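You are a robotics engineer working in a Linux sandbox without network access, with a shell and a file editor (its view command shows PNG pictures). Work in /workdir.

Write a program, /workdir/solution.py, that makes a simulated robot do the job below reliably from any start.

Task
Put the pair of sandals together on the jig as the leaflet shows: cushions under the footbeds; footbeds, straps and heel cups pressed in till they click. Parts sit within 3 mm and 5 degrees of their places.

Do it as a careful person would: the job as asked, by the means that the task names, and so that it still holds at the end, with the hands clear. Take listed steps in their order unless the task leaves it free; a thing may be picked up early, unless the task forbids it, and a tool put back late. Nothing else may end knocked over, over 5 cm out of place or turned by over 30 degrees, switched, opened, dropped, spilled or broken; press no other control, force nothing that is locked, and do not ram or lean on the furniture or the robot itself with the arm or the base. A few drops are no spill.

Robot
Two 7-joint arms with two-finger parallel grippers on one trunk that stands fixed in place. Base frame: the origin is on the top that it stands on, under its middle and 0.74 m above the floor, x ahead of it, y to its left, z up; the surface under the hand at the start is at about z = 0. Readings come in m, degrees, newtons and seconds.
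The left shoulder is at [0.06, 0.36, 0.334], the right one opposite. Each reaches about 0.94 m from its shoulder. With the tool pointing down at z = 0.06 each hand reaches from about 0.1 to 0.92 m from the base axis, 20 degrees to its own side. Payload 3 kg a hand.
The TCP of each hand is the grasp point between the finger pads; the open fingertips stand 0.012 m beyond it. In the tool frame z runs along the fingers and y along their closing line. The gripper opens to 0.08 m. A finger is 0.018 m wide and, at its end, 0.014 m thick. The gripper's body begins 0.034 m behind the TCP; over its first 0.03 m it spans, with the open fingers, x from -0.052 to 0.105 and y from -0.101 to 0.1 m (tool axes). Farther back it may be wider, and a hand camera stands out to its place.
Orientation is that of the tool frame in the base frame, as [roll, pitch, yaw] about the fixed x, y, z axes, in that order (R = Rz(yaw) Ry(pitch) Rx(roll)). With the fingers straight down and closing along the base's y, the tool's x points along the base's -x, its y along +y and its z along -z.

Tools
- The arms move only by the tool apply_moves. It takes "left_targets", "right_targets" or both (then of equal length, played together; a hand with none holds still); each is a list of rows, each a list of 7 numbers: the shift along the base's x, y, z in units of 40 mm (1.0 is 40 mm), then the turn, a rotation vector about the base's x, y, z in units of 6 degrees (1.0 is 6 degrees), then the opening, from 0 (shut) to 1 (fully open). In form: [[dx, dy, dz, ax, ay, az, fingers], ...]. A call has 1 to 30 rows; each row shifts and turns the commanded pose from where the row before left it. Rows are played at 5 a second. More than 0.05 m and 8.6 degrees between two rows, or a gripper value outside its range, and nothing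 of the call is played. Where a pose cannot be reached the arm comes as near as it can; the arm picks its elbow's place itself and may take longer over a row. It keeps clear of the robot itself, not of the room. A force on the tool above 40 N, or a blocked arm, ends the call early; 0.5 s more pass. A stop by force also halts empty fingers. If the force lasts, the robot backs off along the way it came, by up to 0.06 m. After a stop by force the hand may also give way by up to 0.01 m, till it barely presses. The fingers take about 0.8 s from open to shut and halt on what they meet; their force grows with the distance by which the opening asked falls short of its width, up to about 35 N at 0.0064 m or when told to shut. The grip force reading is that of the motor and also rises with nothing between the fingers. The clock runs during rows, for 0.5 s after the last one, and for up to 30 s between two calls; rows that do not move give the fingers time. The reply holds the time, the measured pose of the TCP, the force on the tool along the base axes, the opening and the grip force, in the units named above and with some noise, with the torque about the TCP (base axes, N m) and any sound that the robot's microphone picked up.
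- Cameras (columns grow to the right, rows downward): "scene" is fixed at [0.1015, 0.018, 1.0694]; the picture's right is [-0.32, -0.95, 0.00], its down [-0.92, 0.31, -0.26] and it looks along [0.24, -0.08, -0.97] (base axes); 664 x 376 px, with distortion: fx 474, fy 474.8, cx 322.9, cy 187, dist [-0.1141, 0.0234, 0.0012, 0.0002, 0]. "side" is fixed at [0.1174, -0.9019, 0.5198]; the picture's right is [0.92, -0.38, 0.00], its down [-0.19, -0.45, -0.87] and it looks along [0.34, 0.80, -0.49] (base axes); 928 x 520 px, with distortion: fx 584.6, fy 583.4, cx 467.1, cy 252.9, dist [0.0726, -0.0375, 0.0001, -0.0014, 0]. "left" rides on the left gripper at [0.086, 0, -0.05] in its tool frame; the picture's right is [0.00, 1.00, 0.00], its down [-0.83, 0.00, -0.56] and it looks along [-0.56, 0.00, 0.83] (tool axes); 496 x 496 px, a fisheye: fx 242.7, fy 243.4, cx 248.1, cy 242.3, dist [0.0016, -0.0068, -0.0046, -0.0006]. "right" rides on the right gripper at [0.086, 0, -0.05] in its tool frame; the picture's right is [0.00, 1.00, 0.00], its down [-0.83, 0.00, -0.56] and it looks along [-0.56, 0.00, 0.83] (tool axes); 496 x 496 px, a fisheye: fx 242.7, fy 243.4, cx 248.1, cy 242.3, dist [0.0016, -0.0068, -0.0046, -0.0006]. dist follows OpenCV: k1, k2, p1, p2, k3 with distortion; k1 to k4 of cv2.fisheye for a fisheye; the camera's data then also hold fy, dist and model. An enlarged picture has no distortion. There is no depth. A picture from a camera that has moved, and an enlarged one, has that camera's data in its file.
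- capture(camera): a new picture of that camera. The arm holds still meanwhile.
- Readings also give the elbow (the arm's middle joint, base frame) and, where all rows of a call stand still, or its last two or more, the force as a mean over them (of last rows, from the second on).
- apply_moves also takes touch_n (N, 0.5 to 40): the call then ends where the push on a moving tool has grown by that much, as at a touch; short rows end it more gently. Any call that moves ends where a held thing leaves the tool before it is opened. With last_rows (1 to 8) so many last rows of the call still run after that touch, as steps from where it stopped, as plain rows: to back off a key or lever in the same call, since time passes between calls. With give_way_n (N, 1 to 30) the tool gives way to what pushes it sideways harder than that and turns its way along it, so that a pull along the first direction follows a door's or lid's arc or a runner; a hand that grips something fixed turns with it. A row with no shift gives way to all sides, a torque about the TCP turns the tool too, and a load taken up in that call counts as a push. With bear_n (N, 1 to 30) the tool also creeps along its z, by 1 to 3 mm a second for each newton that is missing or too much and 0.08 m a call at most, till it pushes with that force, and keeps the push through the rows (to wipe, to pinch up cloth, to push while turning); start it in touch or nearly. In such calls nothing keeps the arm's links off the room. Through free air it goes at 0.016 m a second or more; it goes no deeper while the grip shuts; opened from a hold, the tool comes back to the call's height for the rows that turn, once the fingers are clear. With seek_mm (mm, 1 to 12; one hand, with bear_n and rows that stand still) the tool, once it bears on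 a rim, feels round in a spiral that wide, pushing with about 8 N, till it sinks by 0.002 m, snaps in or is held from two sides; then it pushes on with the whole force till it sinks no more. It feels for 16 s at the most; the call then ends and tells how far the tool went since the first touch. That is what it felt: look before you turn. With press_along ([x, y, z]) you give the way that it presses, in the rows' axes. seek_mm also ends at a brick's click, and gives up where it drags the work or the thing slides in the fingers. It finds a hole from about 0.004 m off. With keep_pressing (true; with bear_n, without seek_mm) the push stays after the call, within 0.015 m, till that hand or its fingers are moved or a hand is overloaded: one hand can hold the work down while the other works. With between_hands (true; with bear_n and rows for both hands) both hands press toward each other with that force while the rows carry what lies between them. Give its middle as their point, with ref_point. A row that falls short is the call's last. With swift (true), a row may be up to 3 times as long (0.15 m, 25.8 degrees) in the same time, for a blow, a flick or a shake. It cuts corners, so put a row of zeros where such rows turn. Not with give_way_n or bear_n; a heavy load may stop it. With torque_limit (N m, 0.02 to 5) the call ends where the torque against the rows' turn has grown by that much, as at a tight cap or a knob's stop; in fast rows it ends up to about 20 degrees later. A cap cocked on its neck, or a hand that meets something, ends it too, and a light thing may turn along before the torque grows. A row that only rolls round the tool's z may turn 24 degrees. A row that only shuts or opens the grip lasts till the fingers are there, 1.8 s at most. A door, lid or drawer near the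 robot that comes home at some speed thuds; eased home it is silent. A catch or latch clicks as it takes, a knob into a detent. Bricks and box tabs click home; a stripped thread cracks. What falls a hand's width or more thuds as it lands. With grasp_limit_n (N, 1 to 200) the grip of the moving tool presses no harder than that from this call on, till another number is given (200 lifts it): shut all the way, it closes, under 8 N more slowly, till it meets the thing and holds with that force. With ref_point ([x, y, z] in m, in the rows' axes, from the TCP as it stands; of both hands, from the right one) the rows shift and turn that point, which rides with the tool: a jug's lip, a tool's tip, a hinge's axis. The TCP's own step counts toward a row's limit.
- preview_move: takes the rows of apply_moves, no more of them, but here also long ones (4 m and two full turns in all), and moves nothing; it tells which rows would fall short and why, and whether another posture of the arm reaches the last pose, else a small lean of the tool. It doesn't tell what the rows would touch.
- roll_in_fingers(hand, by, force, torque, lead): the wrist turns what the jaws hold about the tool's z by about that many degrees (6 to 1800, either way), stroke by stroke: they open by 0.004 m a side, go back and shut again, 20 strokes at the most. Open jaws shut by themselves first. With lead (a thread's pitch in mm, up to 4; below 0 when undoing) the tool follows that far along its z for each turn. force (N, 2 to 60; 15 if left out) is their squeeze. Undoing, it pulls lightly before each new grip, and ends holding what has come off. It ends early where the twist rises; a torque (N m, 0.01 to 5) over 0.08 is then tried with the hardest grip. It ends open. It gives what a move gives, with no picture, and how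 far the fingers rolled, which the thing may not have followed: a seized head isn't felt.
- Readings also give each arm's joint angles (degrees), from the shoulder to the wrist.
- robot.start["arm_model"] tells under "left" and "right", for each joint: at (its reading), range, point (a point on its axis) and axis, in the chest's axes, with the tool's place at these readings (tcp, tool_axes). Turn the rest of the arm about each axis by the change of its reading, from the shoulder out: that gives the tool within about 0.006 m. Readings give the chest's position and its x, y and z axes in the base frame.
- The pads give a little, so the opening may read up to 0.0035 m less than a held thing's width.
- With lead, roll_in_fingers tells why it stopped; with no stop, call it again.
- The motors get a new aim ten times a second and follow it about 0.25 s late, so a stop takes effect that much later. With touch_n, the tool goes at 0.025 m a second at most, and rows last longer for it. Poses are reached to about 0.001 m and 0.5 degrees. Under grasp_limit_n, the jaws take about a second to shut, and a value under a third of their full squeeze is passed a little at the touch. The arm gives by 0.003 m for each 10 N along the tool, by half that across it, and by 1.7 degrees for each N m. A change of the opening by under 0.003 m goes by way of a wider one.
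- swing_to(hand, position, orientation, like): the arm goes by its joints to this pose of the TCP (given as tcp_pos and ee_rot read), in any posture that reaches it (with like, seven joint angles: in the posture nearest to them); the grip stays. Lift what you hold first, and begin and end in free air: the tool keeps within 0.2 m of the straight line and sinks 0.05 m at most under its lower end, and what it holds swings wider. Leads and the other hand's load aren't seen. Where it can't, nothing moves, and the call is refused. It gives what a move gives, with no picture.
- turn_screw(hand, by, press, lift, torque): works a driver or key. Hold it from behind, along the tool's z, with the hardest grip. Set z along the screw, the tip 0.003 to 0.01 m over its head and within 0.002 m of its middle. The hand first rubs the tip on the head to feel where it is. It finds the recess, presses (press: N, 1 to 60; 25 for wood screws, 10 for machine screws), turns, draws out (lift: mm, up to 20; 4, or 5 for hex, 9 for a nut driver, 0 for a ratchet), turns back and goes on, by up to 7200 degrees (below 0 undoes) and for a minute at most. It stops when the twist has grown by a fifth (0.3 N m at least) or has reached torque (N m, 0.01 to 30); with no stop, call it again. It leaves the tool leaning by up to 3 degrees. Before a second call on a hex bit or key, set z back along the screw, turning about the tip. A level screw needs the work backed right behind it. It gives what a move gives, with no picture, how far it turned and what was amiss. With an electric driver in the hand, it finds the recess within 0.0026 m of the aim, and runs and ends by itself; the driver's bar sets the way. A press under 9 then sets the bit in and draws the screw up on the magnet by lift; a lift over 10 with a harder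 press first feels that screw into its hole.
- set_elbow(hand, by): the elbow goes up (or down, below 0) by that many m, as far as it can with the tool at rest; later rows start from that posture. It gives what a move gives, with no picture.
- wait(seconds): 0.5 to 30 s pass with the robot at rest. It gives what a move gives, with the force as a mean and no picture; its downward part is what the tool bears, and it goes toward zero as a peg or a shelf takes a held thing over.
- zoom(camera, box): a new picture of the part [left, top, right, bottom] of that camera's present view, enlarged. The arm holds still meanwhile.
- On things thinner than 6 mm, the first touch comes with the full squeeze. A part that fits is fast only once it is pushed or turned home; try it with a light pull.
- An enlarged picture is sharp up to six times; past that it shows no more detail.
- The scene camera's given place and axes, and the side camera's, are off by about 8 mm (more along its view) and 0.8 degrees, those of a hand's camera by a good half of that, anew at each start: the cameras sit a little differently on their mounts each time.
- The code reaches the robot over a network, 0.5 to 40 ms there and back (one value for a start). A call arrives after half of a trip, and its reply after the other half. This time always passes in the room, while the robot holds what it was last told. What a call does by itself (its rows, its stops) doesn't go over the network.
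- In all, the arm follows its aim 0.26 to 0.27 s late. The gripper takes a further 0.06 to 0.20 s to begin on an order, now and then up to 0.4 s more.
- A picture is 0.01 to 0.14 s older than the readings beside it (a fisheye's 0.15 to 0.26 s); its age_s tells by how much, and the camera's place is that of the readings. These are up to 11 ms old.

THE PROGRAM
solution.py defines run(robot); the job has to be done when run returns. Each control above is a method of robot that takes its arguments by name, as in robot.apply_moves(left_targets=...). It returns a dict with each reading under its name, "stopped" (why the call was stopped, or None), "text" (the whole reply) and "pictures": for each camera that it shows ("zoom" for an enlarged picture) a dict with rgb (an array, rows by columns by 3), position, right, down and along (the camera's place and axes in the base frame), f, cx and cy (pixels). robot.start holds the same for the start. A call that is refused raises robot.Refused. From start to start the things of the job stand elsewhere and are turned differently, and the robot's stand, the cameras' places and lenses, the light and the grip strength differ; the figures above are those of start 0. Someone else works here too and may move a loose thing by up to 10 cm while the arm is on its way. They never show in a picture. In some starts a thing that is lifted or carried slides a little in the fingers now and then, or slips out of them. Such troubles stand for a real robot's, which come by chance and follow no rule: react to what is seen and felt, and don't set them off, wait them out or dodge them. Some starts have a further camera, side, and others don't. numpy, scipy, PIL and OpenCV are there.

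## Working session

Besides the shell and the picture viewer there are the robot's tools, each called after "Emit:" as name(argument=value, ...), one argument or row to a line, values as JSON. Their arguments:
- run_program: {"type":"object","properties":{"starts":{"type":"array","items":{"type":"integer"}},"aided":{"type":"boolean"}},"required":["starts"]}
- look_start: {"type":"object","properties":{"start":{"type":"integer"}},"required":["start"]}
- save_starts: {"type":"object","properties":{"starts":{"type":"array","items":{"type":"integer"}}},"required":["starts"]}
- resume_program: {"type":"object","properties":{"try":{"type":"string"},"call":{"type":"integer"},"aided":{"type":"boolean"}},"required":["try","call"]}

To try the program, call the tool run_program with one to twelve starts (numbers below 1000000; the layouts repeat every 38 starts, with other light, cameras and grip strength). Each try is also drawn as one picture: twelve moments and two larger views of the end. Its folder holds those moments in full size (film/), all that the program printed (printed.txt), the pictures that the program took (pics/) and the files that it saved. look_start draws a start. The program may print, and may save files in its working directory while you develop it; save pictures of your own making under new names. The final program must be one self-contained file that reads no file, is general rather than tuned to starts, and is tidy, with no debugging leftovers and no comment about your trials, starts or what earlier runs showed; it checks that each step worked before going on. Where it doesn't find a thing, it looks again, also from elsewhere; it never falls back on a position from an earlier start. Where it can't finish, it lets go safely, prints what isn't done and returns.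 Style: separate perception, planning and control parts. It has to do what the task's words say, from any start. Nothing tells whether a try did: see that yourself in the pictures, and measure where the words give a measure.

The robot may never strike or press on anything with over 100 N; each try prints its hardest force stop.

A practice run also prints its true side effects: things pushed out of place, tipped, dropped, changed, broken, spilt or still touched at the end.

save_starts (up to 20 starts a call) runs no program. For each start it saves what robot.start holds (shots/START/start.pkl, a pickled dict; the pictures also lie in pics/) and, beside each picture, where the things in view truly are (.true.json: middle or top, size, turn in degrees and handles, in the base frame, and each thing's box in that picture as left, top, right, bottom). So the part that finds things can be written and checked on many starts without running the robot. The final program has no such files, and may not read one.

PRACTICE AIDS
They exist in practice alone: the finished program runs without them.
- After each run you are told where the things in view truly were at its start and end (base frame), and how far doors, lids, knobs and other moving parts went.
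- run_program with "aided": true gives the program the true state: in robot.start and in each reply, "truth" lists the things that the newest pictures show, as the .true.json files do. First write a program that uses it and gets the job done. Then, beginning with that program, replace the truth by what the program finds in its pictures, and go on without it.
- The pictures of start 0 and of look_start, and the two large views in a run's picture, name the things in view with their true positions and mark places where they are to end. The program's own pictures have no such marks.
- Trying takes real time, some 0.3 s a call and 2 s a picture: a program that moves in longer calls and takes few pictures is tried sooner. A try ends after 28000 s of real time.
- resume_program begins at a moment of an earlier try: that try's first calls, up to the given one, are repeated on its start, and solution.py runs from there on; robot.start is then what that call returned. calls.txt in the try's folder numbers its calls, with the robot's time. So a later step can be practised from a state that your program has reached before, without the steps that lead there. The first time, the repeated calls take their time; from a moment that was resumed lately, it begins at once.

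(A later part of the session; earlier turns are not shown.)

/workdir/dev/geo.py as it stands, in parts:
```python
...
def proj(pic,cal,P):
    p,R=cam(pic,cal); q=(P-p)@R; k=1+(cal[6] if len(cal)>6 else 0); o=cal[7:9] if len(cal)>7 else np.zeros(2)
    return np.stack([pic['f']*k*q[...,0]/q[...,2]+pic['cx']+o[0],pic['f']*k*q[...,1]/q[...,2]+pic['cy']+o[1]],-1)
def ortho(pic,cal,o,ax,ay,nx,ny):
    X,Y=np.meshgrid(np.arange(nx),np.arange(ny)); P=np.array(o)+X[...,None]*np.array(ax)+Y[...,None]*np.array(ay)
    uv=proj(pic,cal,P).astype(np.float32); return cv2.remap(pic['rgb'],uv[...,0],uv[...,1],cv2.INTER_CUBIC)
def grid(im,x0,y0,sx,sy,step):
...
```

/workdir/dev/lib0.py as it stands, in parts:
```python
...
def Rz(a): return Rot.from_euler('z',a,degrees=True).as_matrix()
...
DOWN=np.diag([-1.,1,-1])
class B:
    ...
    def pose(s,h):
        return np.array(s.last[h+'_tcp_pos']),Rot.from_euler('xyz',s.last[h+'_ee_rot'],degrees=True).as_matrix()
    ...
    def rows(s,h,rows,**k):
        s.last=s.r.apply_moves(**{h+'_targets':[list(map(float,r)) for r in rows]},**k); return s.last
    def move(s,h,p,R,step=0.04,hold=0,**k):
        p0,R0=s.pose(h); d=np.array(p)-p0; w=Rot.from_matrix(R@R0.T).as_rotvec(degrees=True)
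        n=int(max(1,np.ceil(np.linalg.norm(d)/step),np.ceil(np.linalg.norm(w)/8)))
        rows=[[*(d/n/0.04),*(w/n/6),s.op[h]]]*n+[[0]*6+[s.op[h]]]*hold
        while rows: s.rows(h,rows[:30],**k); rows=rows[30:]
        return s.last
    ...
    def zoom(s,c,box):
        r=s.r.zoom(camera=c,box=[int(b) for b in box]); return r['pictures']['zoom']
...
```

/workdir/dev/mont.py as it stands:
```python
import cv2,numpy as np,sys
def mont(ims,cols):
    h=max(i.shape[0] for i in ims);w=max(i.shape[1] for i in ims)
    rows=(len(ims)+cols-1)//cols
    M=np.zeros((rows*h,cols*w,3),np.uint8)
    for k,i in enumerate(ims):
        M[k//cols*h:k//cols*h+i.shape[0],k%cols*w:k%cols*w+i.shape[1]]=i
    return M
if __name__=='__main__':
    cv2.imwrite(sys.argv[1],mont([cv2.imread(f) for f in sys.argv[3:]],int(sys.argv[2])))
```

View /workdir/pics/m1.png

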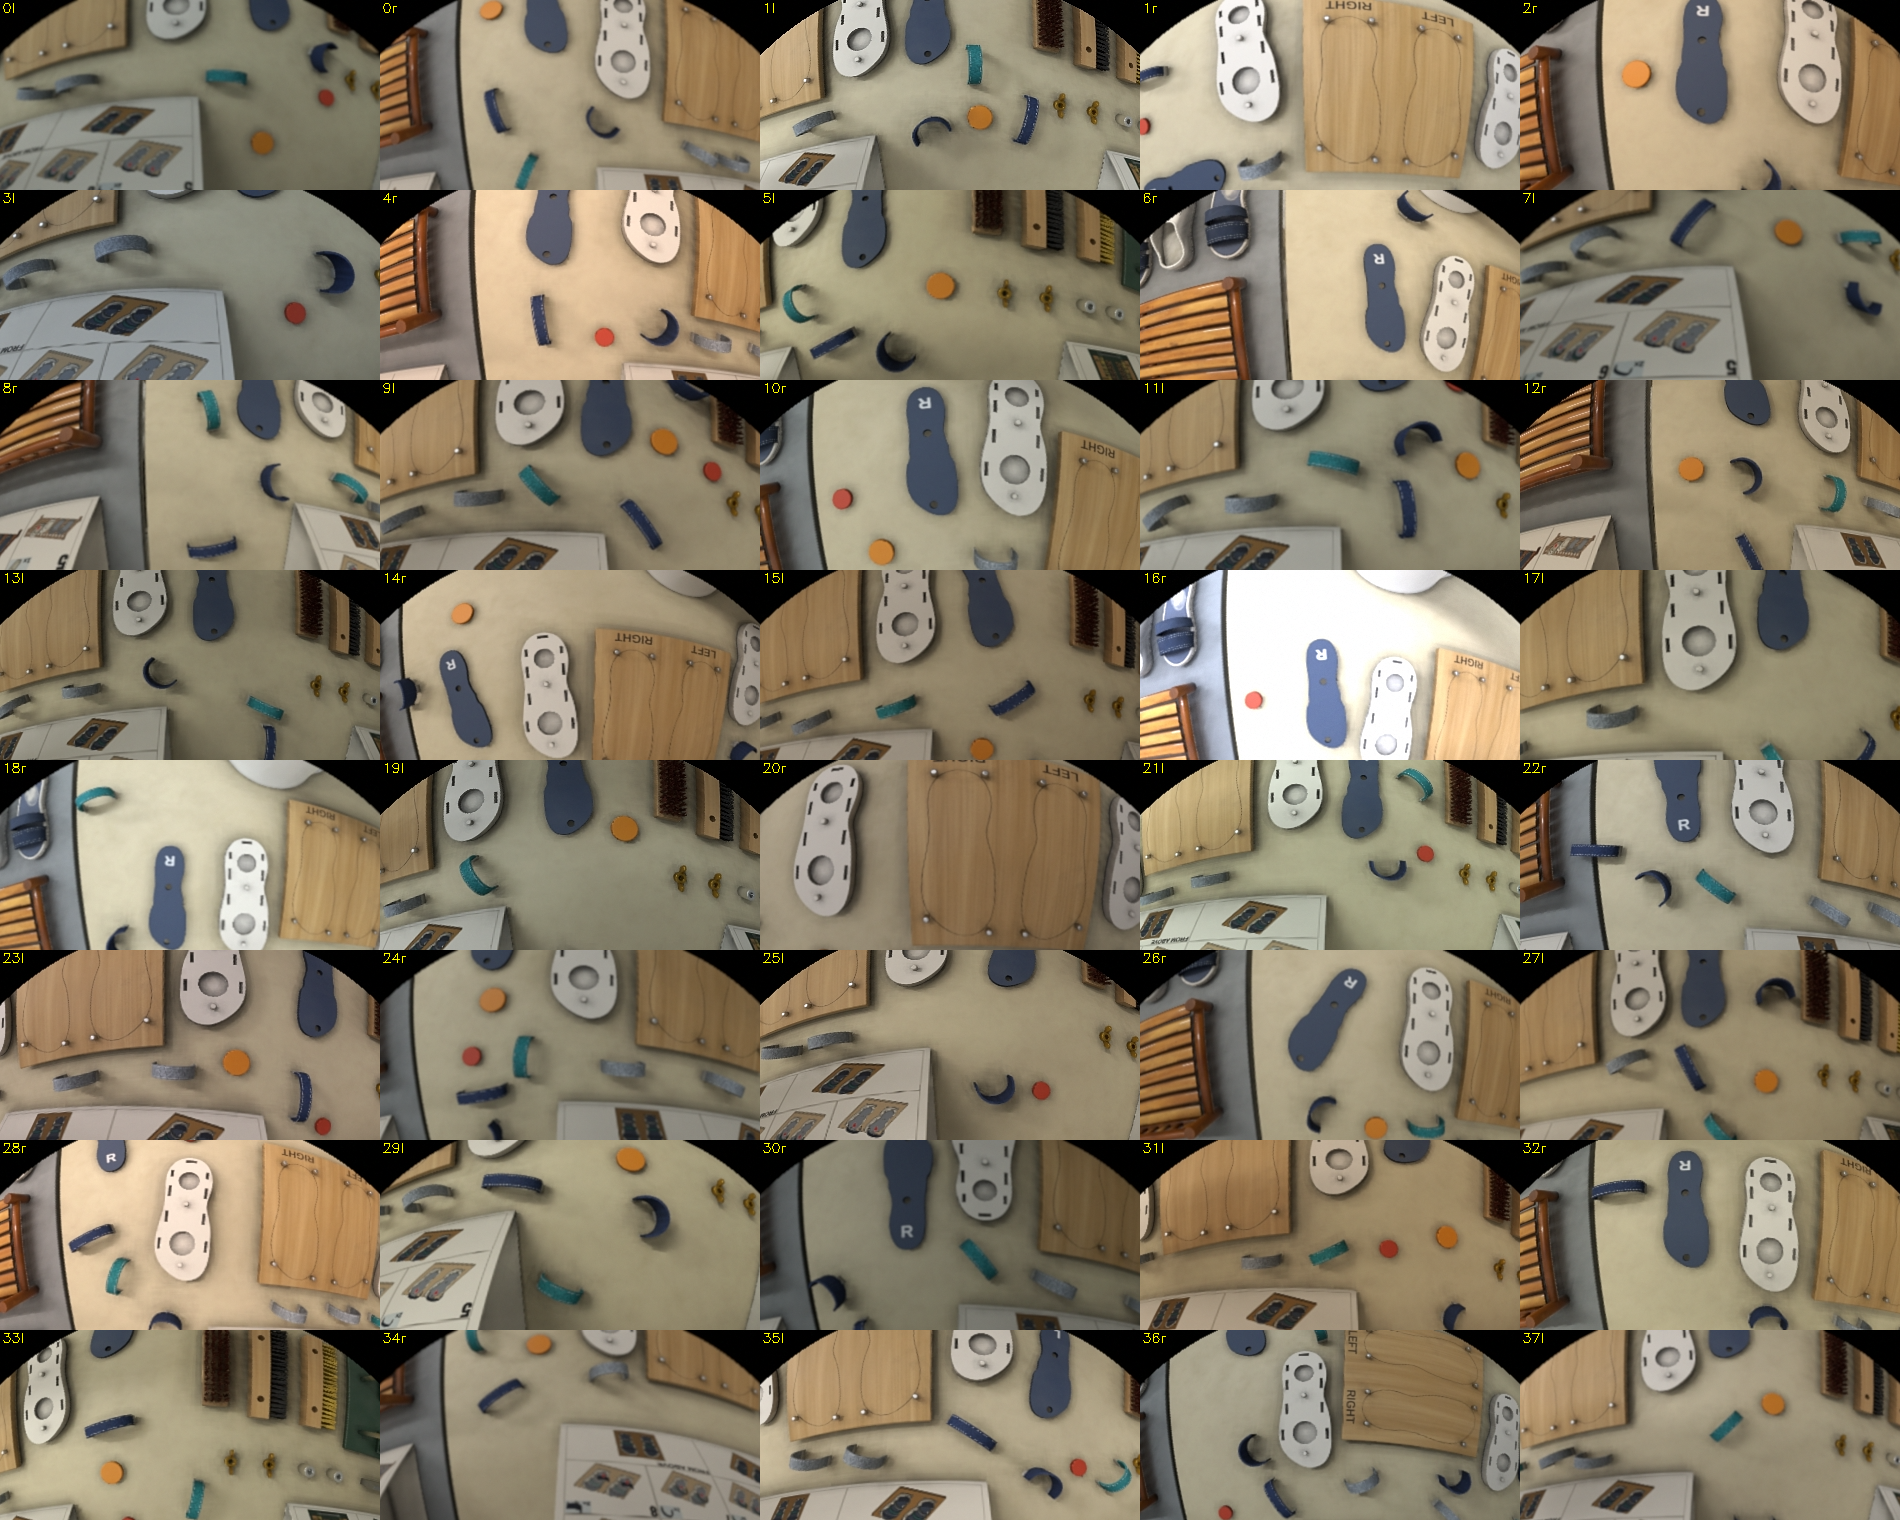

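```bash
cd /workdir; mkdir -p dev/src; cat > dev/kin0.py <<'E'
def rot(axis, a):
    a=np.asarray(a,float); c,s=np.cos(a),np.sin(a); R=np.zeros(a.shape+(3,3)); i,j=(axis+1)%3,(axis+2)%3
    R[...,axis,axis]=1;R[...,i,i]=c;R[...,j,j]=c;R[...,j,i]=s;R[...,i,j]=-s; return R
def wrap(a): return (a+np.pi)%(2*np.pi)-np.pi
class Chain:
    D3,A,D5,A7,D7=.316,.0825,.384,.088,.207
    def __init__(s,start,h):
        m=start['arm_model'][h]; s.S=np.add(m['point'][0],start['chest position']); k=m['axis'][0][2]
        s.sign=np.array([k,1,k,1,k,1,k]); s.lim=np.sort(np.radians(m['range'])*s.sign[:,None],1)
    def fk(s,q):
        q=np.atleast_2d(q); R=np.eye(3); p=np.tile(s.S,(len(q),1)); out=[]
        for i,(ax,t) in enumerate([(2,(0,0,0)),(1,(0,0,0)),(2,(0,0,s.D3)),(1,(s.A,0,0)),(2,(-s.A,0,s.D5)),(1,(0,0,0)),(2,(-s.A7,0,s.D7))]):
            p=p+R@np.array(t,float); R=R@rot(ax,q[:,i]); out.append((p,R))
        return out
    def ik(s,p,R):
        q7=np.arange(*s.lim[6],np.radians(1.5)); R6=R@rot(2,-q7); W=p-s.D7*R[:,2]+s.A7*R6[:,:,0]
        v=np.einsum('nji,nj->ni',R6,s.S-W); L1,L2=np.hypot(s.A,s.D3),np.hypot(s.A,s.D5); out=[]
        with np.errstate(invalid='ignore'):
            q4=np.arctan(s.A/s.D3)+np.arctan(s.A/s.D5)+np.arccos(((v**2).sum(1)-L1**2-L2**2)/(2*L1*L2))
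            v4=-(np.array([-s.A,0,s.D5])+rot(1,-q4)@np.array([s.A,0,s.D3]))
            for b in(1,-1):
                q6=wrap(b*np.arccos(v4[:,2]/np.hypot(v[:,0],v[:,2]))-np.arctan2(v[:,0],v[:,2]))
                w=np.einsum('nij,nj->ni',rot(1,q6),v); q5=wrap(np.arctan2(0,v4[:,0])-np.arctan2(w[:,1],w[:,0]))
                M=R6@rot(1,-q6)@rot(2,-q5)@rot(1,-q4)
                for c in(1,-1):
                    out.append(np.c_[np.arctan2(c*M[:,1,2],c*M[:,0,2]),c*np.arccos(M[:,2,2].clip(-1,1)),np.arctan2(c*M[:,2,1],-c*M[:,2,0]),q4,q5,q6,q7])
            Q=np.concatenate(out); return Q[((Q>s.lim[:,0])&(Q<s.lim[:,1])).all(1)]
    def margin(s,Q): return np.degrees(np.minimum(Q-s.lim[:,0],s.lim[:,1]-Q))
    def best(s,p,R,q0):
        Q=s.ik(np.array(p,float),R)
        if not len(Q): return None
        c=(3/(s.margin(Q)+1)).sum(1)-5*s.fk(Q)[3][0][:,2]+0.1*np.abs(Q-q0).sum(1)+0.1*np.abs(Q[:,[2,4]]).sum(1); return Q[c.argmin()]
E
cat dev/lib0.py dev/kin0.py > /tmp/k.py; cat >> /tmp/k.py <<'E'
np.set_printoptions(precision=4,suppress=True,linewidth=200)
st=pickle.load(open('shots/33/start.pkl','rb'))
for h in('left','right'):
    c=Chain(st,h);q=np.radians(st[h+'_joint angles'])*c.sign;p,R=c.fk(q)[-1];print(p,st[h+'_tcp_pos'],R[0].ravel())
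    Q=c.ik(p[0],R[0]);P,RR=c.fk(Q)[-1];print(len(Q),abs(P-p).max(),abs(RR-R).max(),np.degrees(c.lim[6]))
for q,p in[([26.8, -23.3, 31.9, 173.9, 162.6, -16.2, -105.8],[0.2215, -0.2661, 0.1481]),([125.3, -75.8, -84.4, 144.3, -77.3, 81.7, -90.7],[0.3887, -0.0908, 0.1751]),([1.6, 20.4, 5.3, 123.8, -35.1, 60.6, -33.6],[0.558, -0.3747, 0.1261])]): print(c.fk(np.radians(q))[-1][0]-p)
E
python3 /tmp/k.py
python3 - <<'E'
import sys; sys.path.insert(0,'dev')
from geo import *
L=pickle.load(open('runs/005_start0/log.pkl','rb'));cal,pose=pickle.load(open('dev/cal0.pkl','rb'))
ims=[]
for i,c,yaw in[(41,[.44,-.452,0],104),(45,[.541,-.412,0],65),(49,[.497,-.129,0],-19)]:
    R=Rot.from_euler('z',yaw,degrees=True).as_matrix()
    ims.append(grid(ortho(L[i]['pic'],cal,c+R@[-.008,-.04,.07],R[:,1]*.000125,[0,0,-.000125],640,600),-40,70,.125,-.125,5))
cv2.imwrite('pics/m1.png',mont(ims,3))
E
```

```text
  File "/tmp/k.py", line 80
    for q,p in[([26.8, -23.3, 31.9, 173.9, 162.6, -16.2, -105.8],[0.2215, -0.2661, 0.1481]),([125.3, -75.8, -84.4, 144.3, -77.3, 81.7, -90.7],[0.3887, -0.0908, 0.1751]),([1.6, 20.4, 5.3, 123.8, -35.1, 60.6, -33.6],[0.558, -0.3747, 0.1261])]): print(c.fk(np.radians(q))[-1][0]-p)
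                                                                                                                                                                                                                                                ^
SyntaxError: unmatched ')'
```

View /workdir/pics/m1.png

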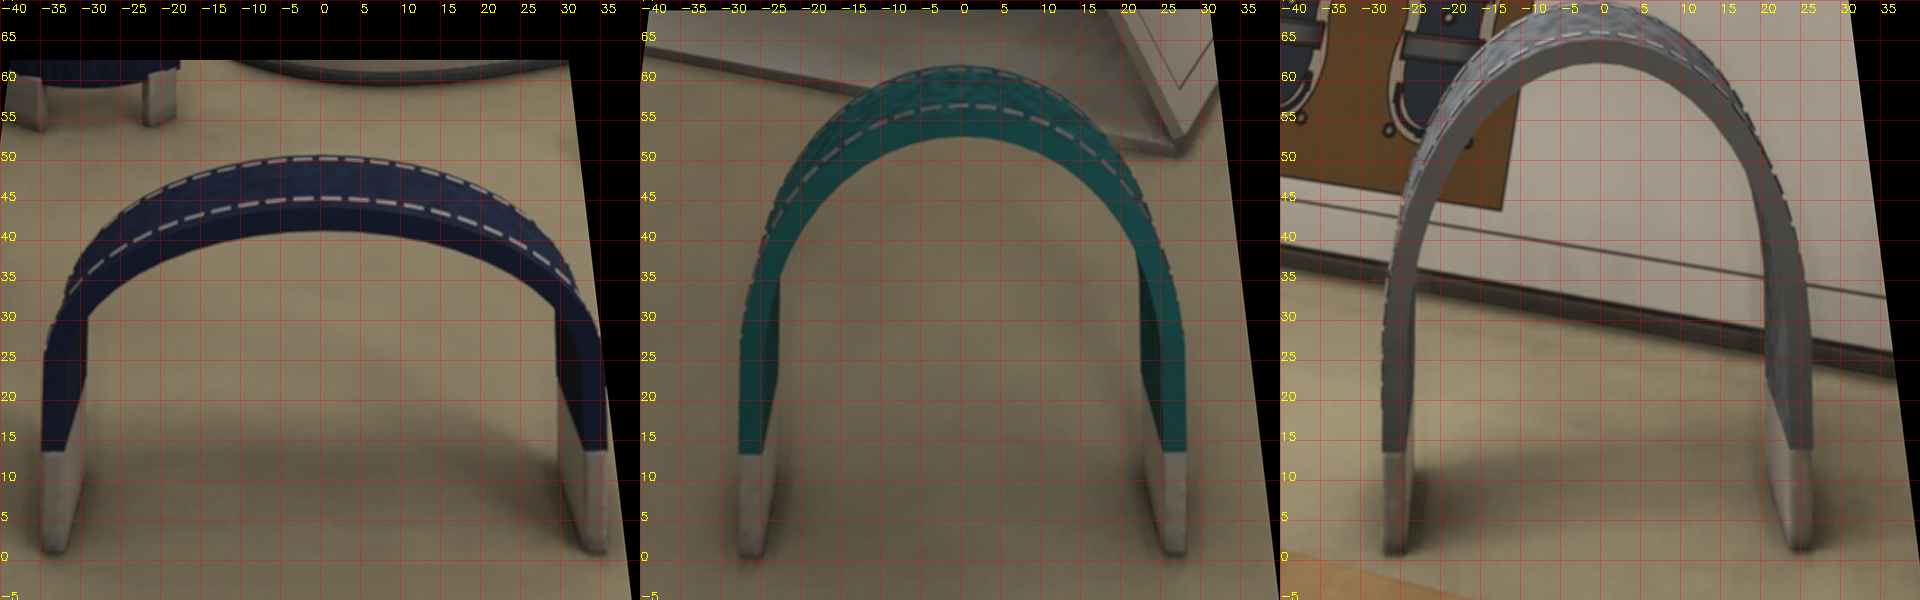

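```bash
cd /workdir; sed -i 's/0.1261\])\]): print/0.1261])]: print/' /tmp/k.py; python3 /tmp/k.py
python3 - <<'E'
import sys; sys.path.insert(0,'dev')
from geo import *
L=pickle.load(open('runs/005_start0/log.pkl','rb'));cal,pose=pickle.load(open('dev/cal0.pkl','rb'))
def tri(obs):
    r=least_squares(lambda P:np.concatenate([proj(L[i]['pic'],cal,P)-uv for i,uv in obs]),[.48,-.3,.02]);return r.x,np.abs(r.fun).max()
A=tri([(52,(200,8)),(53,(684-496,181)),(54,(1012-992,363)),(55,(1497-1488,219))])
Bq=tri([(52,(455,215)),(53,(953-496,297)),(54,(1197-992,217)),(55,(1858-1488,189))])
print(A,Bq,np.linalg.norm(A[0]-Bq[0]));c=(A[0]+Bq[0])/2;d=Bq[0]-A[0];yaw=np.degrees(np.arctan2(d[1],d[0]))+90;print(c*1e3,yaw);c[2]=0
R=Rot.from_euler('z',yaw,degrees=True).as_matrix();ims=[];s=.000125
ims.append(grid(ortho(L[55]['pic'],cal,c+R@[-.05,.0375,.0123],R[:,0]*s,-R[:,1]*s,600,600),-50,37.5,.125,-.125,5))
ims.append(grid(ortho(L[57]['pic'],cal,c+R@[-.029,-.0375,.07],R[:,1]*s,[0,0,-s],600,600),-37.5,70,.125,-.125,5))
ims.append(grid(ortho(L[55]['pic'],cal,c+R@[0,-.0375,.07],R[:,1]*s,[0,0,-s],600,600),-37.5,70,.125,-.125,5))
st=[grid(ortho(L[i]['pic'],cal,pose[:3]+[x*1e-3-.0075,.0075,.008],[5e-5,0,0],[0,-5e-5,0],300,300),x-7.5,7.5,.05,-.05,2) for i,x in[(0,-20),(2,-20),(6,-20),(1,73),(3,73),(7,73)]]
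cv2.imwrite('pics/m1.png',np.concatenate([mont(ims,3),mont(st,6)]))
E
```

```text
[[ 0.5144 -0.0923  0.3212]] [0.5148, -0.0915, 0.3209] [-1.      0.0006  0.0003  0.0006  1.     -0.0018 -0.0003 -0.0018 -1.    ]
81 4.440892098500626e-16 6.83481049534862e-16 [-119.  209.]
[[ 0.0685 -0.7795  0.3245]] [0.0691, -0.7797, 0.3247] [-1.      0.0024  0.001   0.0024  1.      0.0005 -0.0009  0.0005 -1.    ]
118 4.440892098500626e-16 6.591949208711867e-16 [-209.  119.]
[[ 0.0005  0.0001 -0.    ]]
[[ 0.0005 -0.0003  0.0002]]
[[-0.0002 -0.0006  0.0003]]
(array([ 0.438, -0.311,  0.036]), np.float64(1.9937531871162832)) (array([ 0.47 , -0.271,  0.035]), np.float64(1.1538575192697067)) 0.05172704245098764
[ 454.031 -291.293   35.623] 140.70339597076494
```

View /workdir/pics/m1.png

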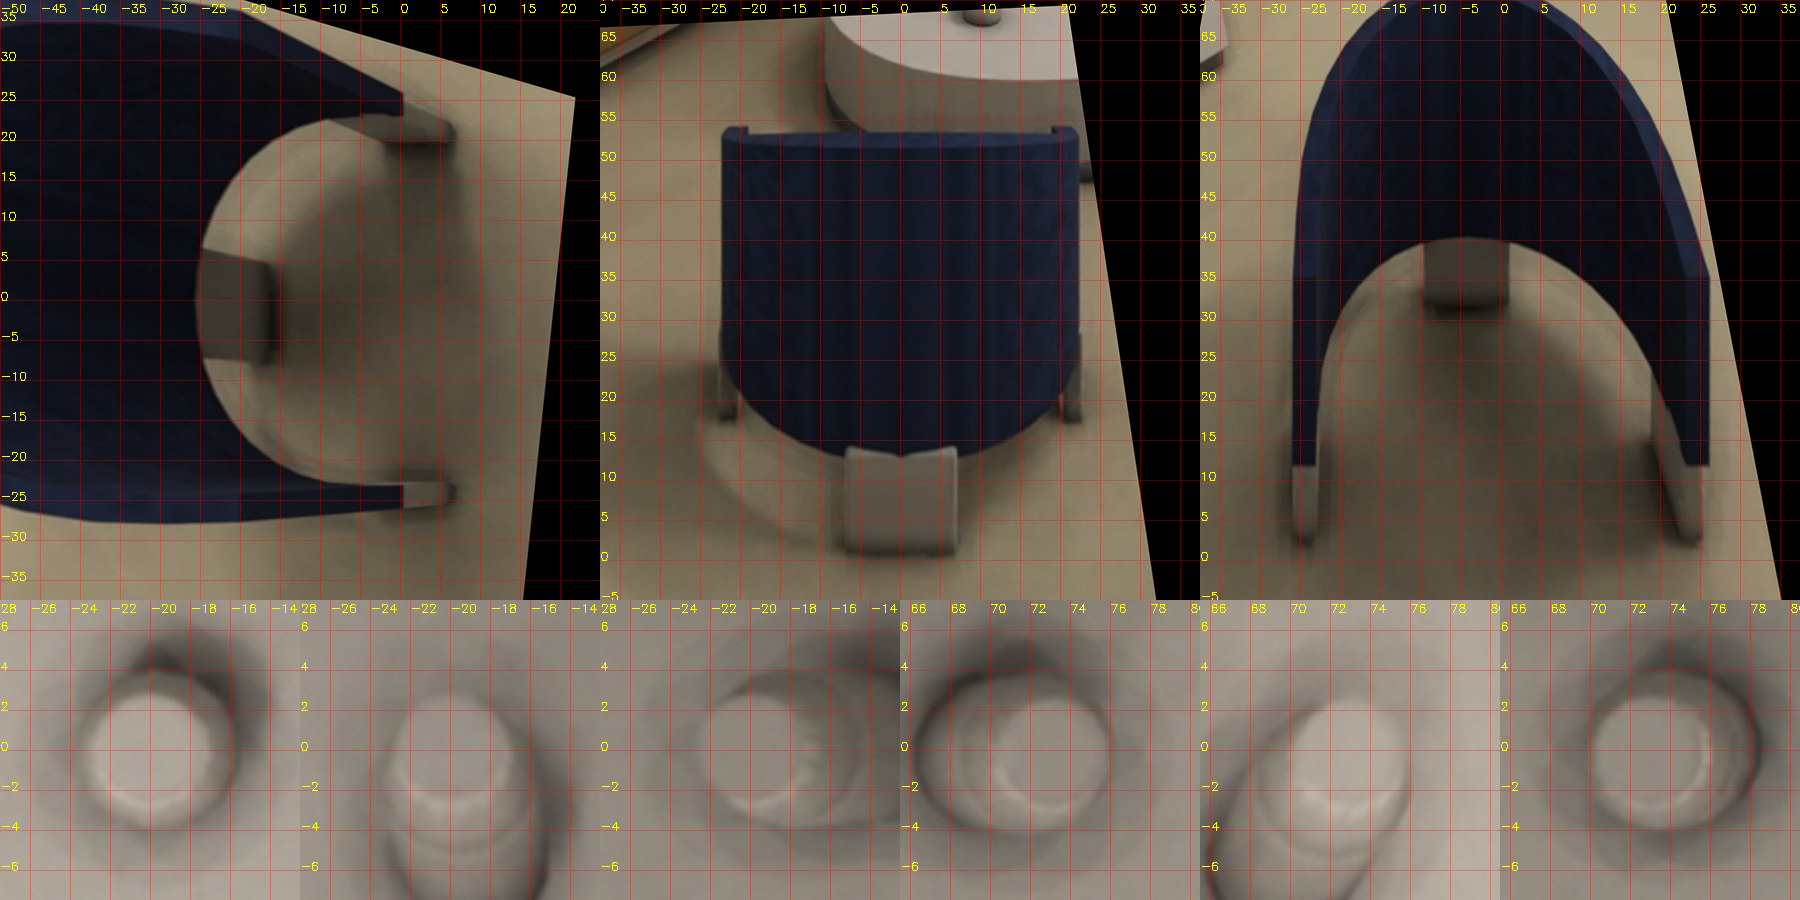

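```bash
cd /workdir; cat > dev/exp1.py <<'E'
np.set_printoptions(precision=2,suppress=True,linewidth=200)
class A(B):
    def __init__(s,robot,h):
        B.__init__(s,robot); s.h=h; s.c=Chain(pickle.load(open('/workdir/shots/0/start.pkl','rb')),h); s.cmd=s.pose(h)
    def say(s,tag,ref=None):
        l=s.last;h=s.h;p,R=s.pose(h);ref=ref or s.cmd
        extra=[x for x in l['text'].split('\n') if not x.startswith(('left','right_','right joints','chest','time'))]
        print(f"{l['time']:6.1f} {tag:10s} e",(p-ref[0])*1e3,Rot.from_matrix(R@ref[1].T).as_rotvec(degrees=True),'F',l.get(h+'_mean force',l[h+'_wrist_force']),l[h+'_wrist_torque'],l[h+'_opening'],l[h+'_grasp_force'],l['stopped'],extra)
    def swing(s,p,R,low=None):
        q0=np.radians(s.last[s.h+'_joint angles'])*s.c.sign
        q=s.c.best(p if low is None else low,R,q0); Q=s.c.ik(np.array(p),R); q=Q[np.abs(Q-q).sum(1).argmin()]
        s.last=s.r.swing_to(hand=s.h,position=list(map(float,p)),orientation=list(Rot.from_matrix(R).as_euler('xyz',degrees=True)),like=list(np.degrees(q)*s.c.sign))
        s.cmd=(np.array(p),R); s.say('swing'); print('   ',np.degrees(q),s.last[s.h+'_joint angles'])
    def go(s,p,R=None,step=.02,hold=0,tag='go',ref=None,**k):
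        p0,R0=s.cmd; R=R0 if R is None else R; d=np.array(p)-p0; w=Rot.from_matrix(R@R0.T).as_rotvec(degrees=True)
        n=int(max(1,np.ceil(np.linalg.norm(d)/step),np.ceil(np.linalg.norm(w)/8)))
        s.rows(s.h,[[*(d/n/0.04),*(w/n/6),s.op[s.h]]]*n+[[0]*6+[s.op[s.h]]]*hold,**k); s.cmd=(np.array(p),R); s.say(tag,ref)
        if s.last['stopped']: s.cmd=s.pose(s.h)
    def grip(s,w,**k): s.op[s.h]=w/.08; s.go(s.cmd[0],tag='grip',**k)
    def align(s,p,R):
        for i in range(4):
            e=p-s.pose(s.h)[0]
            if np.linalg.norm(e[:2])<.0004: break
            s.go(s.cmd[0]+.7*e*[1,1,0],tag='align',ref=(p,R))
def job(a,name,g,gy,t,ty,w,hover,press):
    print('==',name);Z=np.array([0,0,1.]);g=np.array(g);t=np.array(t);Rg=Rz(gy)@DOWN;Rt=Rz(ty)@DOWN
    a.swing(g+.1*Z,Rg,g);a.op[a.h]=min(1,(w+.014)/.08);a.go(g,hold=1);a.align(g,Rg);a.grip(0);a.zoom(a.h,[140,190,356,406])
    a.go(g+.11*Z);a.zoom(a.h,[140,190,356,406]);a.swing(t+.08*Z,Rt,t);a.go(t+hover*Z,hold=2);a.align(t+hover*Z,Rt);a.zoom(a.h,[140,190,356,406])
    a.go(a.cmd[0]-(hover+.003)*Z,step=.002,touch_n=4,tag='touch',ref=(t,Rt));a.zoom(a.h,[140,190,356,406])
    for i in range(press):
        a.go(a.cmd[0]-.0015*Z,hold=2,tag='press',ref=(t,Rt))
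        if abs(a.last[a.h+'_wrist_force'][2])>25:break
    a.zoom(a.h,[140,190,356,406])
    a.go([*a.cmd[0][:2],a.pose(a.h)[0][2]],tag='relax',ref=(t,Rt))
    a.grip(min(.08,w+.01));a.go(t+.09*Z);a.zoom(a.h,[140,140,356,356])
E
cat dev/lib0.py dev/kin0.py dev/exp1.py > solution.py; cat >> solution.py <<'E'
def run(robot):
    a=A(robot,'right'); a.move('left',[0.4,0.5,0.35],DOWN)
    X,Y=.343,-.146
    job(a,'sole',[.3251-.023,-.268-.0013,.016],0,[X-.023,Y-.0013,.037],0,.06,.014,1)
    job(a,'ball',[.262,-.463,.0165],0,[X+.04,Y,.0165+.032],0,.036,.012,0)
    job(a,'bed',[.2462-.004,-.3867-.0015,.0135],6.08,[X-.024,Y-.0011,.0545],0,.041,.011,7)
    job(a,'toe',[.44,-.452,.030],-76,[X+.042,Y,.030+.029],180,.071,.015,7)
    job(a,'instep',[.541,-.412,.031],65,[X,Y,.031+.029],180,.056,.015,7)
    c=np.array([.454,-.2913,0])+Rz(140.7)@[-.006,0,.033]
    job(a,'cup',c,140.7-180,[X-.069,Y,.033+.029],180,.052,.015,7)
E
```

```text
(no output)
```

Emit:
run_program(
  starts=[0],
  aided=true,
)

```text
start 0: the program crashed; ended at 15 s after 12 calls; force stops 0; side effects: sp sole right is still touched; picture: runs/007_start0/film.png
truly, at the start (base frame, m): sandal jig middle [0.335, -0.09, 0.016], turned -90.0 degrees; left sandal sole middle [0.351, 0.092, 0.014], turned -1.0 degrees; heel cushion middle [0.515, 0.325, 0.005], turned -83.0 degrees; ball cushion middle [0.605, 0.22, 0.005], turned -118.0 degrees; right sandal sole middle [0.325, -0.268, 0.014], turned 0.0 degrees; heel cushion middle [0.161, -0.178, 0.005], turned 100.0 degrees; ball cushion middle [0.262, -0.463, 0.005], turned 172.0 degrees; left footbed middle [0.334, 0.223, 0.004], turned 5.0 degrees; toe strap middle [0.19, 0.181, 0.022], turned -132.0 degrees; instep strap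 middle [0.508, 0.158, 0.028], turned 178.0 degrees; ankle strap middle [0.499, -0.057, 0.032], turned 4.0 degrees; heel cup middle [0.448, 0.303, 0.026], turned 69.0 degrees; right footbed middle [0.267, -0.384, 0.004], turned 6.0 degrees; toe strap middle [0.44, -0.452, 0.022], turned 104.0 degrees; instep strap middle [0.541, -0.412, 0.028], turned -115.0 degrees; ankle strap middle [0.497, -0.129, 0.032], turned -19.0 degrees
truly, at the end (base frame, m): sandal jig middle [0.335, -0.09, 0.016], turned -90.0 degrees; left sandal sole middle [0.351, 0.092, 0.014], turned -1.0 degrees; heel cushion middle [0.515, 0.325, 0.005], turned -83.0 degrees; ball cushion middle [0.605, 0.22, 0.005], turned -118.0 degrees; right sandal sole middle [0.325, -0.27, 0.124], turned 1.0 degrees; heel cushion middle [0.161, -0.178, 0.005], turned 100.0 degrees; ball cushion middle [0.262, -0.463, 0.005], turned 172.0 degrees; left footbed middle [0.334, 0.223, 0.004], turned 5.0 degrees; toe strap middle [0.19, 0.181, 0.022], turned -132.0 degrees; instep strap middle [0.508, 0.158, 0.028], turned 178.0 degrees; ankle strap middle [0.499, -0.057, 0.032], turned 4.0 degrees; heel cup middle [0.448, 0.303, 0.026], turned 69.0 degrees; right footbed middle [0.267, -0.384, 0.004], turned 6.0 degrees; toe strap middle [0.44, -0.452, 0.022], turned 104.0 degrees; instep strap middle [0.541, -0.412, 0.028], turned -115.0 degrees; ankle strap middle [0.497, -0.129, 0.032], turned -19.0 degrees
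== sole
   6.7 swing      e [-0.1  0.   0.4] [-0.  -0.1 -0.1] F [-0.3, 0.0, -0.8] [0.01, 0.0, 0.04] 0.0801 0.1 None []
    [-52.12  25.39  86.19 156.33 128.2  -32.99 -99.5 ] [-52.2, 24.9, 86.4, 156.3, 128.7, -32.8, -99.8]
   8.5 go         e [ 0.9  0.3 -0.4] [-0.   0.1  0.2] F [0.3, 0.3, 0.6] [-0.01, 0.04, 0.01] 0.0741 0.1 None []
   9.3 align      e [-0.1  0.7 -0.1] [0.  0.  0.2] F [0.0, 0.5, 0.0] [0.0, 0.01, 0.02] 0.0741 0.1 None []
  10.0 align      e [ 0.   0.7 -0.2] [0.  0.  0.2] F [-0.5, 0.4, 0.0] [-0.03, 0.01, 0.01] 0.0741 0.1 None []
  10.8 align      e [-0.5 -0.5 -0.3] [0.  0.  0.2] F [0.2, 0.2, -1.3] [0.02, 0.01, -0.02] 0.0741 0.0 None []
  11.5 align      e [-0.6 -0.5 -0.3] [0.  0.  0.2] F [0.1, 0.1, 0.5] [0.03, 0.0, -0.02] 0.0741 0.0 None []
  13.2 grip       e [-0.19  0.54 -0.4 ] [0.  0.  0.2] F [-0.16, -0.01, 0.05] [0.0, 0.02, 0.01] 0.0611 35.5 None []
  15.0 go         e [-0.4 -1.6 -0.3] [-0.   0.1  0.2] F [0.4, 0.2, -1.1] [-0.02, 0.01, -0.02] 0.0611 34.4 None []
Traceback (most recent call last):
  File "solution.py", line 113, in run
    job(a,'sole',[.3251-.023,-.268-.0013,.016],0,[X-.023,Y-.0013,.037],0,.06,.014,1)
    ~~~^^^^^^^^^^^^^^^^^^^^^^^^^^^^^^^^^^^^^^^^^^^^^^^^^^^^^^^^^^^^^^^^^^^^^^^^^^^^^
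  File "solution.py", line 102, in job
    a.go(g+.11*Z);a.zoom(a.h,[140,190,356,406]);a.swing(t+.08*Z,Rt,t);a.go(t+hover*Z,hold=2);a.align(t+hover*Z,Rt);a.zoom(a.h,[140,190,356,406])
                                                ~~~~~~~^^^^^^^^^^^^^^
  File "solution.py", line 86, in swing
    s.last=s.r.swing_to(hand=s.h,position=list(map(float,p)),orientation=list(Rot.from_matrix(R).as_euler('xyz',degrees=True)),like=list(np.degrees(q)*s.c.sign))
           ~~~~~~~~~~~~^^^^^^^^^^^^^^^^^^^^^^^^^^^^^^^^^^^^^^^^^^^^^^^^^^^^^^^^^^^^^^^^^^^^^^^^^^^^^^^^^^^^^^^^^^^^^^^^^^^^^^^^^^^^^^^^^^^^^^^^^^^^^^^^^^^^^^^^^^
Refused: it found no way there; nothing moved
```

```bash
cd /workdir; d=$(ls -d runs/* | tail -1); echo $d; cat $d/printed.txt | cut -c1-260
```

```text
runs/007_start0
== sole
   6.7 swing      e [-0.1  0.   0.4] [-0.  -0.1 -0.1] F [-0.3, 0.0, -0.8] [0.01, 0.0, 0.04] 0.0801 0.1 None []
    [-52.12  25.39  86.19 156.33 128.2  -32.99 -99.5 ] [-52.2, 24.9, 86.4, 156.3, 128.7, -32.8, -99.8]
   8.5 go         e [ 0.9  0.3 -0.4] [-0.   0.1  0.2] F [0.3, 0.3, 0.6] [-0.01, 0.04, 0.01] 0.0741 0.1 None []
   9.3 align      e [-0.1  0.7 -0.1] [0.  0.  0.2] F [0.0, 0.5, 0.0] [0.0, 0.01, 0.02] 0.0741 0.1 None []
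  10.0 align      e [ 0.   0.7 -0.2] [0.  0.  0.2] F [-0.5, 0.4, 0.0] [-0.03, 0.01, 0.01] 0.0741 0.1 None []
  10.8 align      e [-0.5 -0.5 -0.3] [0.  0.  0.2] F [0.2, 0.2, -1.3] [0.02, 0.01, -0.02] 0.0741 0.0 None []
  11.5 align      e [-0.6 -0.5 -0.3] [0.  0.  0.2] F [0.1, 0.1, 0.5] [0.03, 0.0, -0.02] 0.0741 0.0 None []
  13.2 grip       e [-0.19  0.54 -0.4 ] [0.  0.  0.2] F [-0.16, -0.01, 0.05] [0.0, 0.02, 0.01] 0.0611 35.5 None []
  15.0 go         e [-0.4 -1.6 -0.3] [-0.   0.1  0.2] F [0.4, 0.2, -1.1] [-0.02, 0.01, -0.02] 0.0611 34.4 None []
Traceback (most recent call last):
  File "solution.py", line 113, in run
    job(a,'sole',[.3251-.023,-.268-.0013,.016],0,[X-.023,Y-.0013,.037],0,.06,.014,1)
    ~~~^^^^^^^^^^^^^^^^^^^^^^^^^^^^^^^^^^^^^^^^^^^^^^^^^^^^^^^^^^^^^^^^^^^^^^^^^^^^^
  File "solution.py", line 102, in job
    a.go(g+.11*Z);a.zoom(a.h,[140,190,356,406]);a.swing(t+.08*Z,Rt,t);a.go(t+hover*Z,hold=2);a.align(t+hover*Z,Rt);a.zoom(a.h,[140,190,356,406])
                                                ~~~~~~~^^^^^^^^^^^^^^
  File "solution.py", line 86, in swing
    s.last=s.r.swing_to(hand=s.h,position=list(map(float,p)),orientation=list(Rot.from_matrix(R).as_euler('xyz',degrees=True)),like=list(np.degrees(q)*s.c.sign))
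           ~~~~~~~~~~~~^^^^^^^^^^^^^^^^^^^^^^^^^^^^^^^^^^^^^^^^^^^^^^^^^^^^^^^^^^^^^^^^^^^^^^^^^^^^^^^^^^^^^^^^^^^^^^^^^^^^^^^^^^^^^^^^^^^^^^^^^^^^^^^^^^^^^^^^^^
Refused: it found no way there; nothing moved
```

```bash
cd /workdir; python3 - <<'E'
s=open('solution.py').read()
old=s[s.index("        s.last=s.r.swing_to(hand=s.h"):s.index("        s.cmd=(np.array(p),R); s.say('swing')")]
new="""        o=list(Rot.from_matrix(R).as_euler('xyz',degrees=True))
        try: s.last=s.r.swing_to(hand=s.h,position=list(map(float,p)),orientation=o,like=list(np.degrees(q)*s.c.sign))
        except s.r.Refused:
            P=s.c.fk(np.linspace(q0,q,20))[-1][0]; print('REFUSED; line zmin',P[:,2].min(),P[0],P[10],P[-1])
            s.last=s.r.swing_to(hand=s.h,position=list(map(float,p)),orientation=o)
"""
s=s.replace(old,new).replace("q=Q[np.abs(Q-q).sum(1).argmin()]","q=Q[(np.abs(Q-q).sum(1)+(3/(s.c.margin(Q)+1)).sum(1)).argmin()]").replace("-5*s.fk(Q)[3][0][:,2]+0.1*","-2*s.fk(Q)[3][0][:,2]+0.2*")
open('solution.py','w').write(s)
E
```

```text
(no output)
```

Emit:
run_program(
  starts=[0],
  aided=true,
)

```text
start 0: the program crashed; ended at 37 s after 33 calls; force stops 0; side effects: sp ballpad right is still touched; picture: runs/008_start0/film.png
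truly, at the start (base frame, m): sandal jig middle [0.335, -0.09, 0.016], turned -90.0 degrees; left sandal sole middle [0.351, 0.092, 0.014], turned -1.0 degrees; heel cushion middle [0.515, 0.325, 0.005], turned -83.0 degrees; ball cushion middle [0.605, 0.22, 0.005], turned -118.0 degrees; right sandal sole middle [0.325, -0.268, 0.014], turned 0.0 degrees; heel cushion middle [0.161, -0.178, 0.005], turned 100.0 degrees; ball cushion middle [0.262, -0.463, 0.005], turned 172.0 degrees; left footbed middle [0.334, 0.223, 0.004], turned 5.0 degrees; toe strap middle [0.19, 0.181, 0.022], turned -132.0 degrees; instep strap middle [0.508, 0.158, 0.028], turned 178.0 degrees; ankle strap middle [0.499, -0.057, 0.032], turned 4.0 degrees; heel cup middle [0.448, 0.303, 0.026], turned 69.0 degrees; right footbed middle [0.267, -0.384, 0.004], turned 6.0 degrees; toe strap middle [0.44, -0.452, 0.022], turned 104.0 degrees; instep strap middle [0.541, -0.412, 0.028], turned -115.0 degrees; ankle strap middle [0.497, -0.129, 0.032], turned -19.0 degrees
truly, at the end (base frame, m): sandal jig middle [0.335, -0.09, 0.016], turned -90.0 degrees; left sandal sole middle [0.351, 0.092, 0.014], turned -1.0 degrees; heel cushion middle [0.515, 0.325, 0.005], turned -83.0 degrees; ball cushion middle [0.605, 0.22, 0.005], turned -118.0 degrees; right sandal sole middle [0.344, -0.146, 0.035], turned 0.0 degrees; heel cushion middle [0.161, -0.178, 0.005], turned 100.0 degrees; ball cushion middle [0.261, -0.463, 0.114], turned 172.0 degrees; left footbed middle [0.334, 0.223, 0.004], turned 5.0 degrees; toe strap middle [0.19, 0.181, 0.022], turned -132.0 degrees; instep strap middle [0.508, 0.158, 0.028], turned 178.0 degrees; ankle strap middle [0.499, -0.057, 0.032], turned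 4.0 degrees; heel cup middle [0.448, 0.303, 0.026], turned 69.0 degrees; right footbed middle [0.267, -0.384, 0.004], turned 6.0 degrees; toe strap middle [0.44, -0.452, 0.022], turned 104.0 degrees; instep strap middle [0.541, -0.412, 0.028], turned -115.0 degrees; ankle strap middle [0.497, -0.129, 0.032], turned -19.0 degrees
     e [0.5 0.1 0.7] [ 0.   0.2 -0.2] F [0.1, 0.2, -0.1] [0.02, -0.01, 0.01] 0.0504 0.1 None []
  32.5 align      e [-0.8 -0.6  0.7] [ 0.   0.2 -0.2] F [0.0, 0.4, 0.6] [0.01, 0.02, -0.01] 0.0504 0.1 None []
  33.2 align      e [-0.4  0.3  0.9] [ 0.   0.2 -0.2] F [-1.0, -1.0, 0.0] [0.01, -0.03, -0.02] 0.0504 0.1 None []
  34.0 align      e [0.6 0.  0.7] [ 0.   0.2 -0.2] F [0.1, -0.1, 0.4] [-0.02, -0.01, -0.03] 0.0504 0.1 None []
  34.9 grip       e [ 0.46 -0.84  0.6 ] [ 0.   0.2 -0.2] F [0.03, 0.03, 0.13] [0.02, 0.01, 0.01] 0.0344 35.2 None []
  37.1 go         e [-0.7 -0.4 -0.3] [-0.2  0.  -0.1] F [0.2, 0.2, -0.2] [-0.03, -0.02, 0.01] 0.0344 34.6 None []
REFUSED; line zmin 0.12020090846348858 [ 0.26 -0.46  0.13] [ 0.45 -0.34  0.13] [ 0.38 -0.15  0.13]
Traceback (most recent call last):
  File "solution.py", line 87, in swing
    try: s.last=s.r.swing_to(hand=s.h,position=list(map(float,p)),orientation=o,like=list(np.degrees(q)*s.c.sign))
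                ~~~~~~~~~~~~^^^^^^^^^^^^^^^^^^^^^^^^^^^^^^^^^^^^^^^^^^^^^^^^^^^^^^^^^^^^^^^^^^^^^^^^^^^^^^^^^^^^^^
Refused: it found no way there; nothing moved

During handling of the above exception, another exception occurred:

Traceback (most recent call last):
  File "solution.py", line 118, in run
    job(a,'ball',[.262,-.463,.0165],0,[X+.04,Y,.0165+.032],0,.036,.012,0)
    ~~~^^^^^^^^^^^^^^^^^^^^^^^^^^^^^^^^^^^^^^^^^^^^^^^^^^^^^^^^^^^^^^^^^^
  File "solution.py", line 106, in job
    a.go(g+.11*Z);a.zoom(a.h,[140,190,356,406]);a.swing(t+.08*Z,Rt,t);a.go(t+hover*Z,hold=2);a.align(t+hover*Z,Rt);a.zoom(a.h,[140,190,356,406])
                                                ~~~~~~~^^^^^^^^^^^^^^
  File "solution.py", line 90, in swing
    s.last=s.r.swing_to(hand=s.h,position=list(map(float,p)),orientation=o)
           ~~~~~~~~~~~~^^^^^^^^^^^^^^^^^^^^^^^^^^^^^^^^^^^^^^^^^^^^^^^^^^^^
Refused: it found no way there; nothing moved
```

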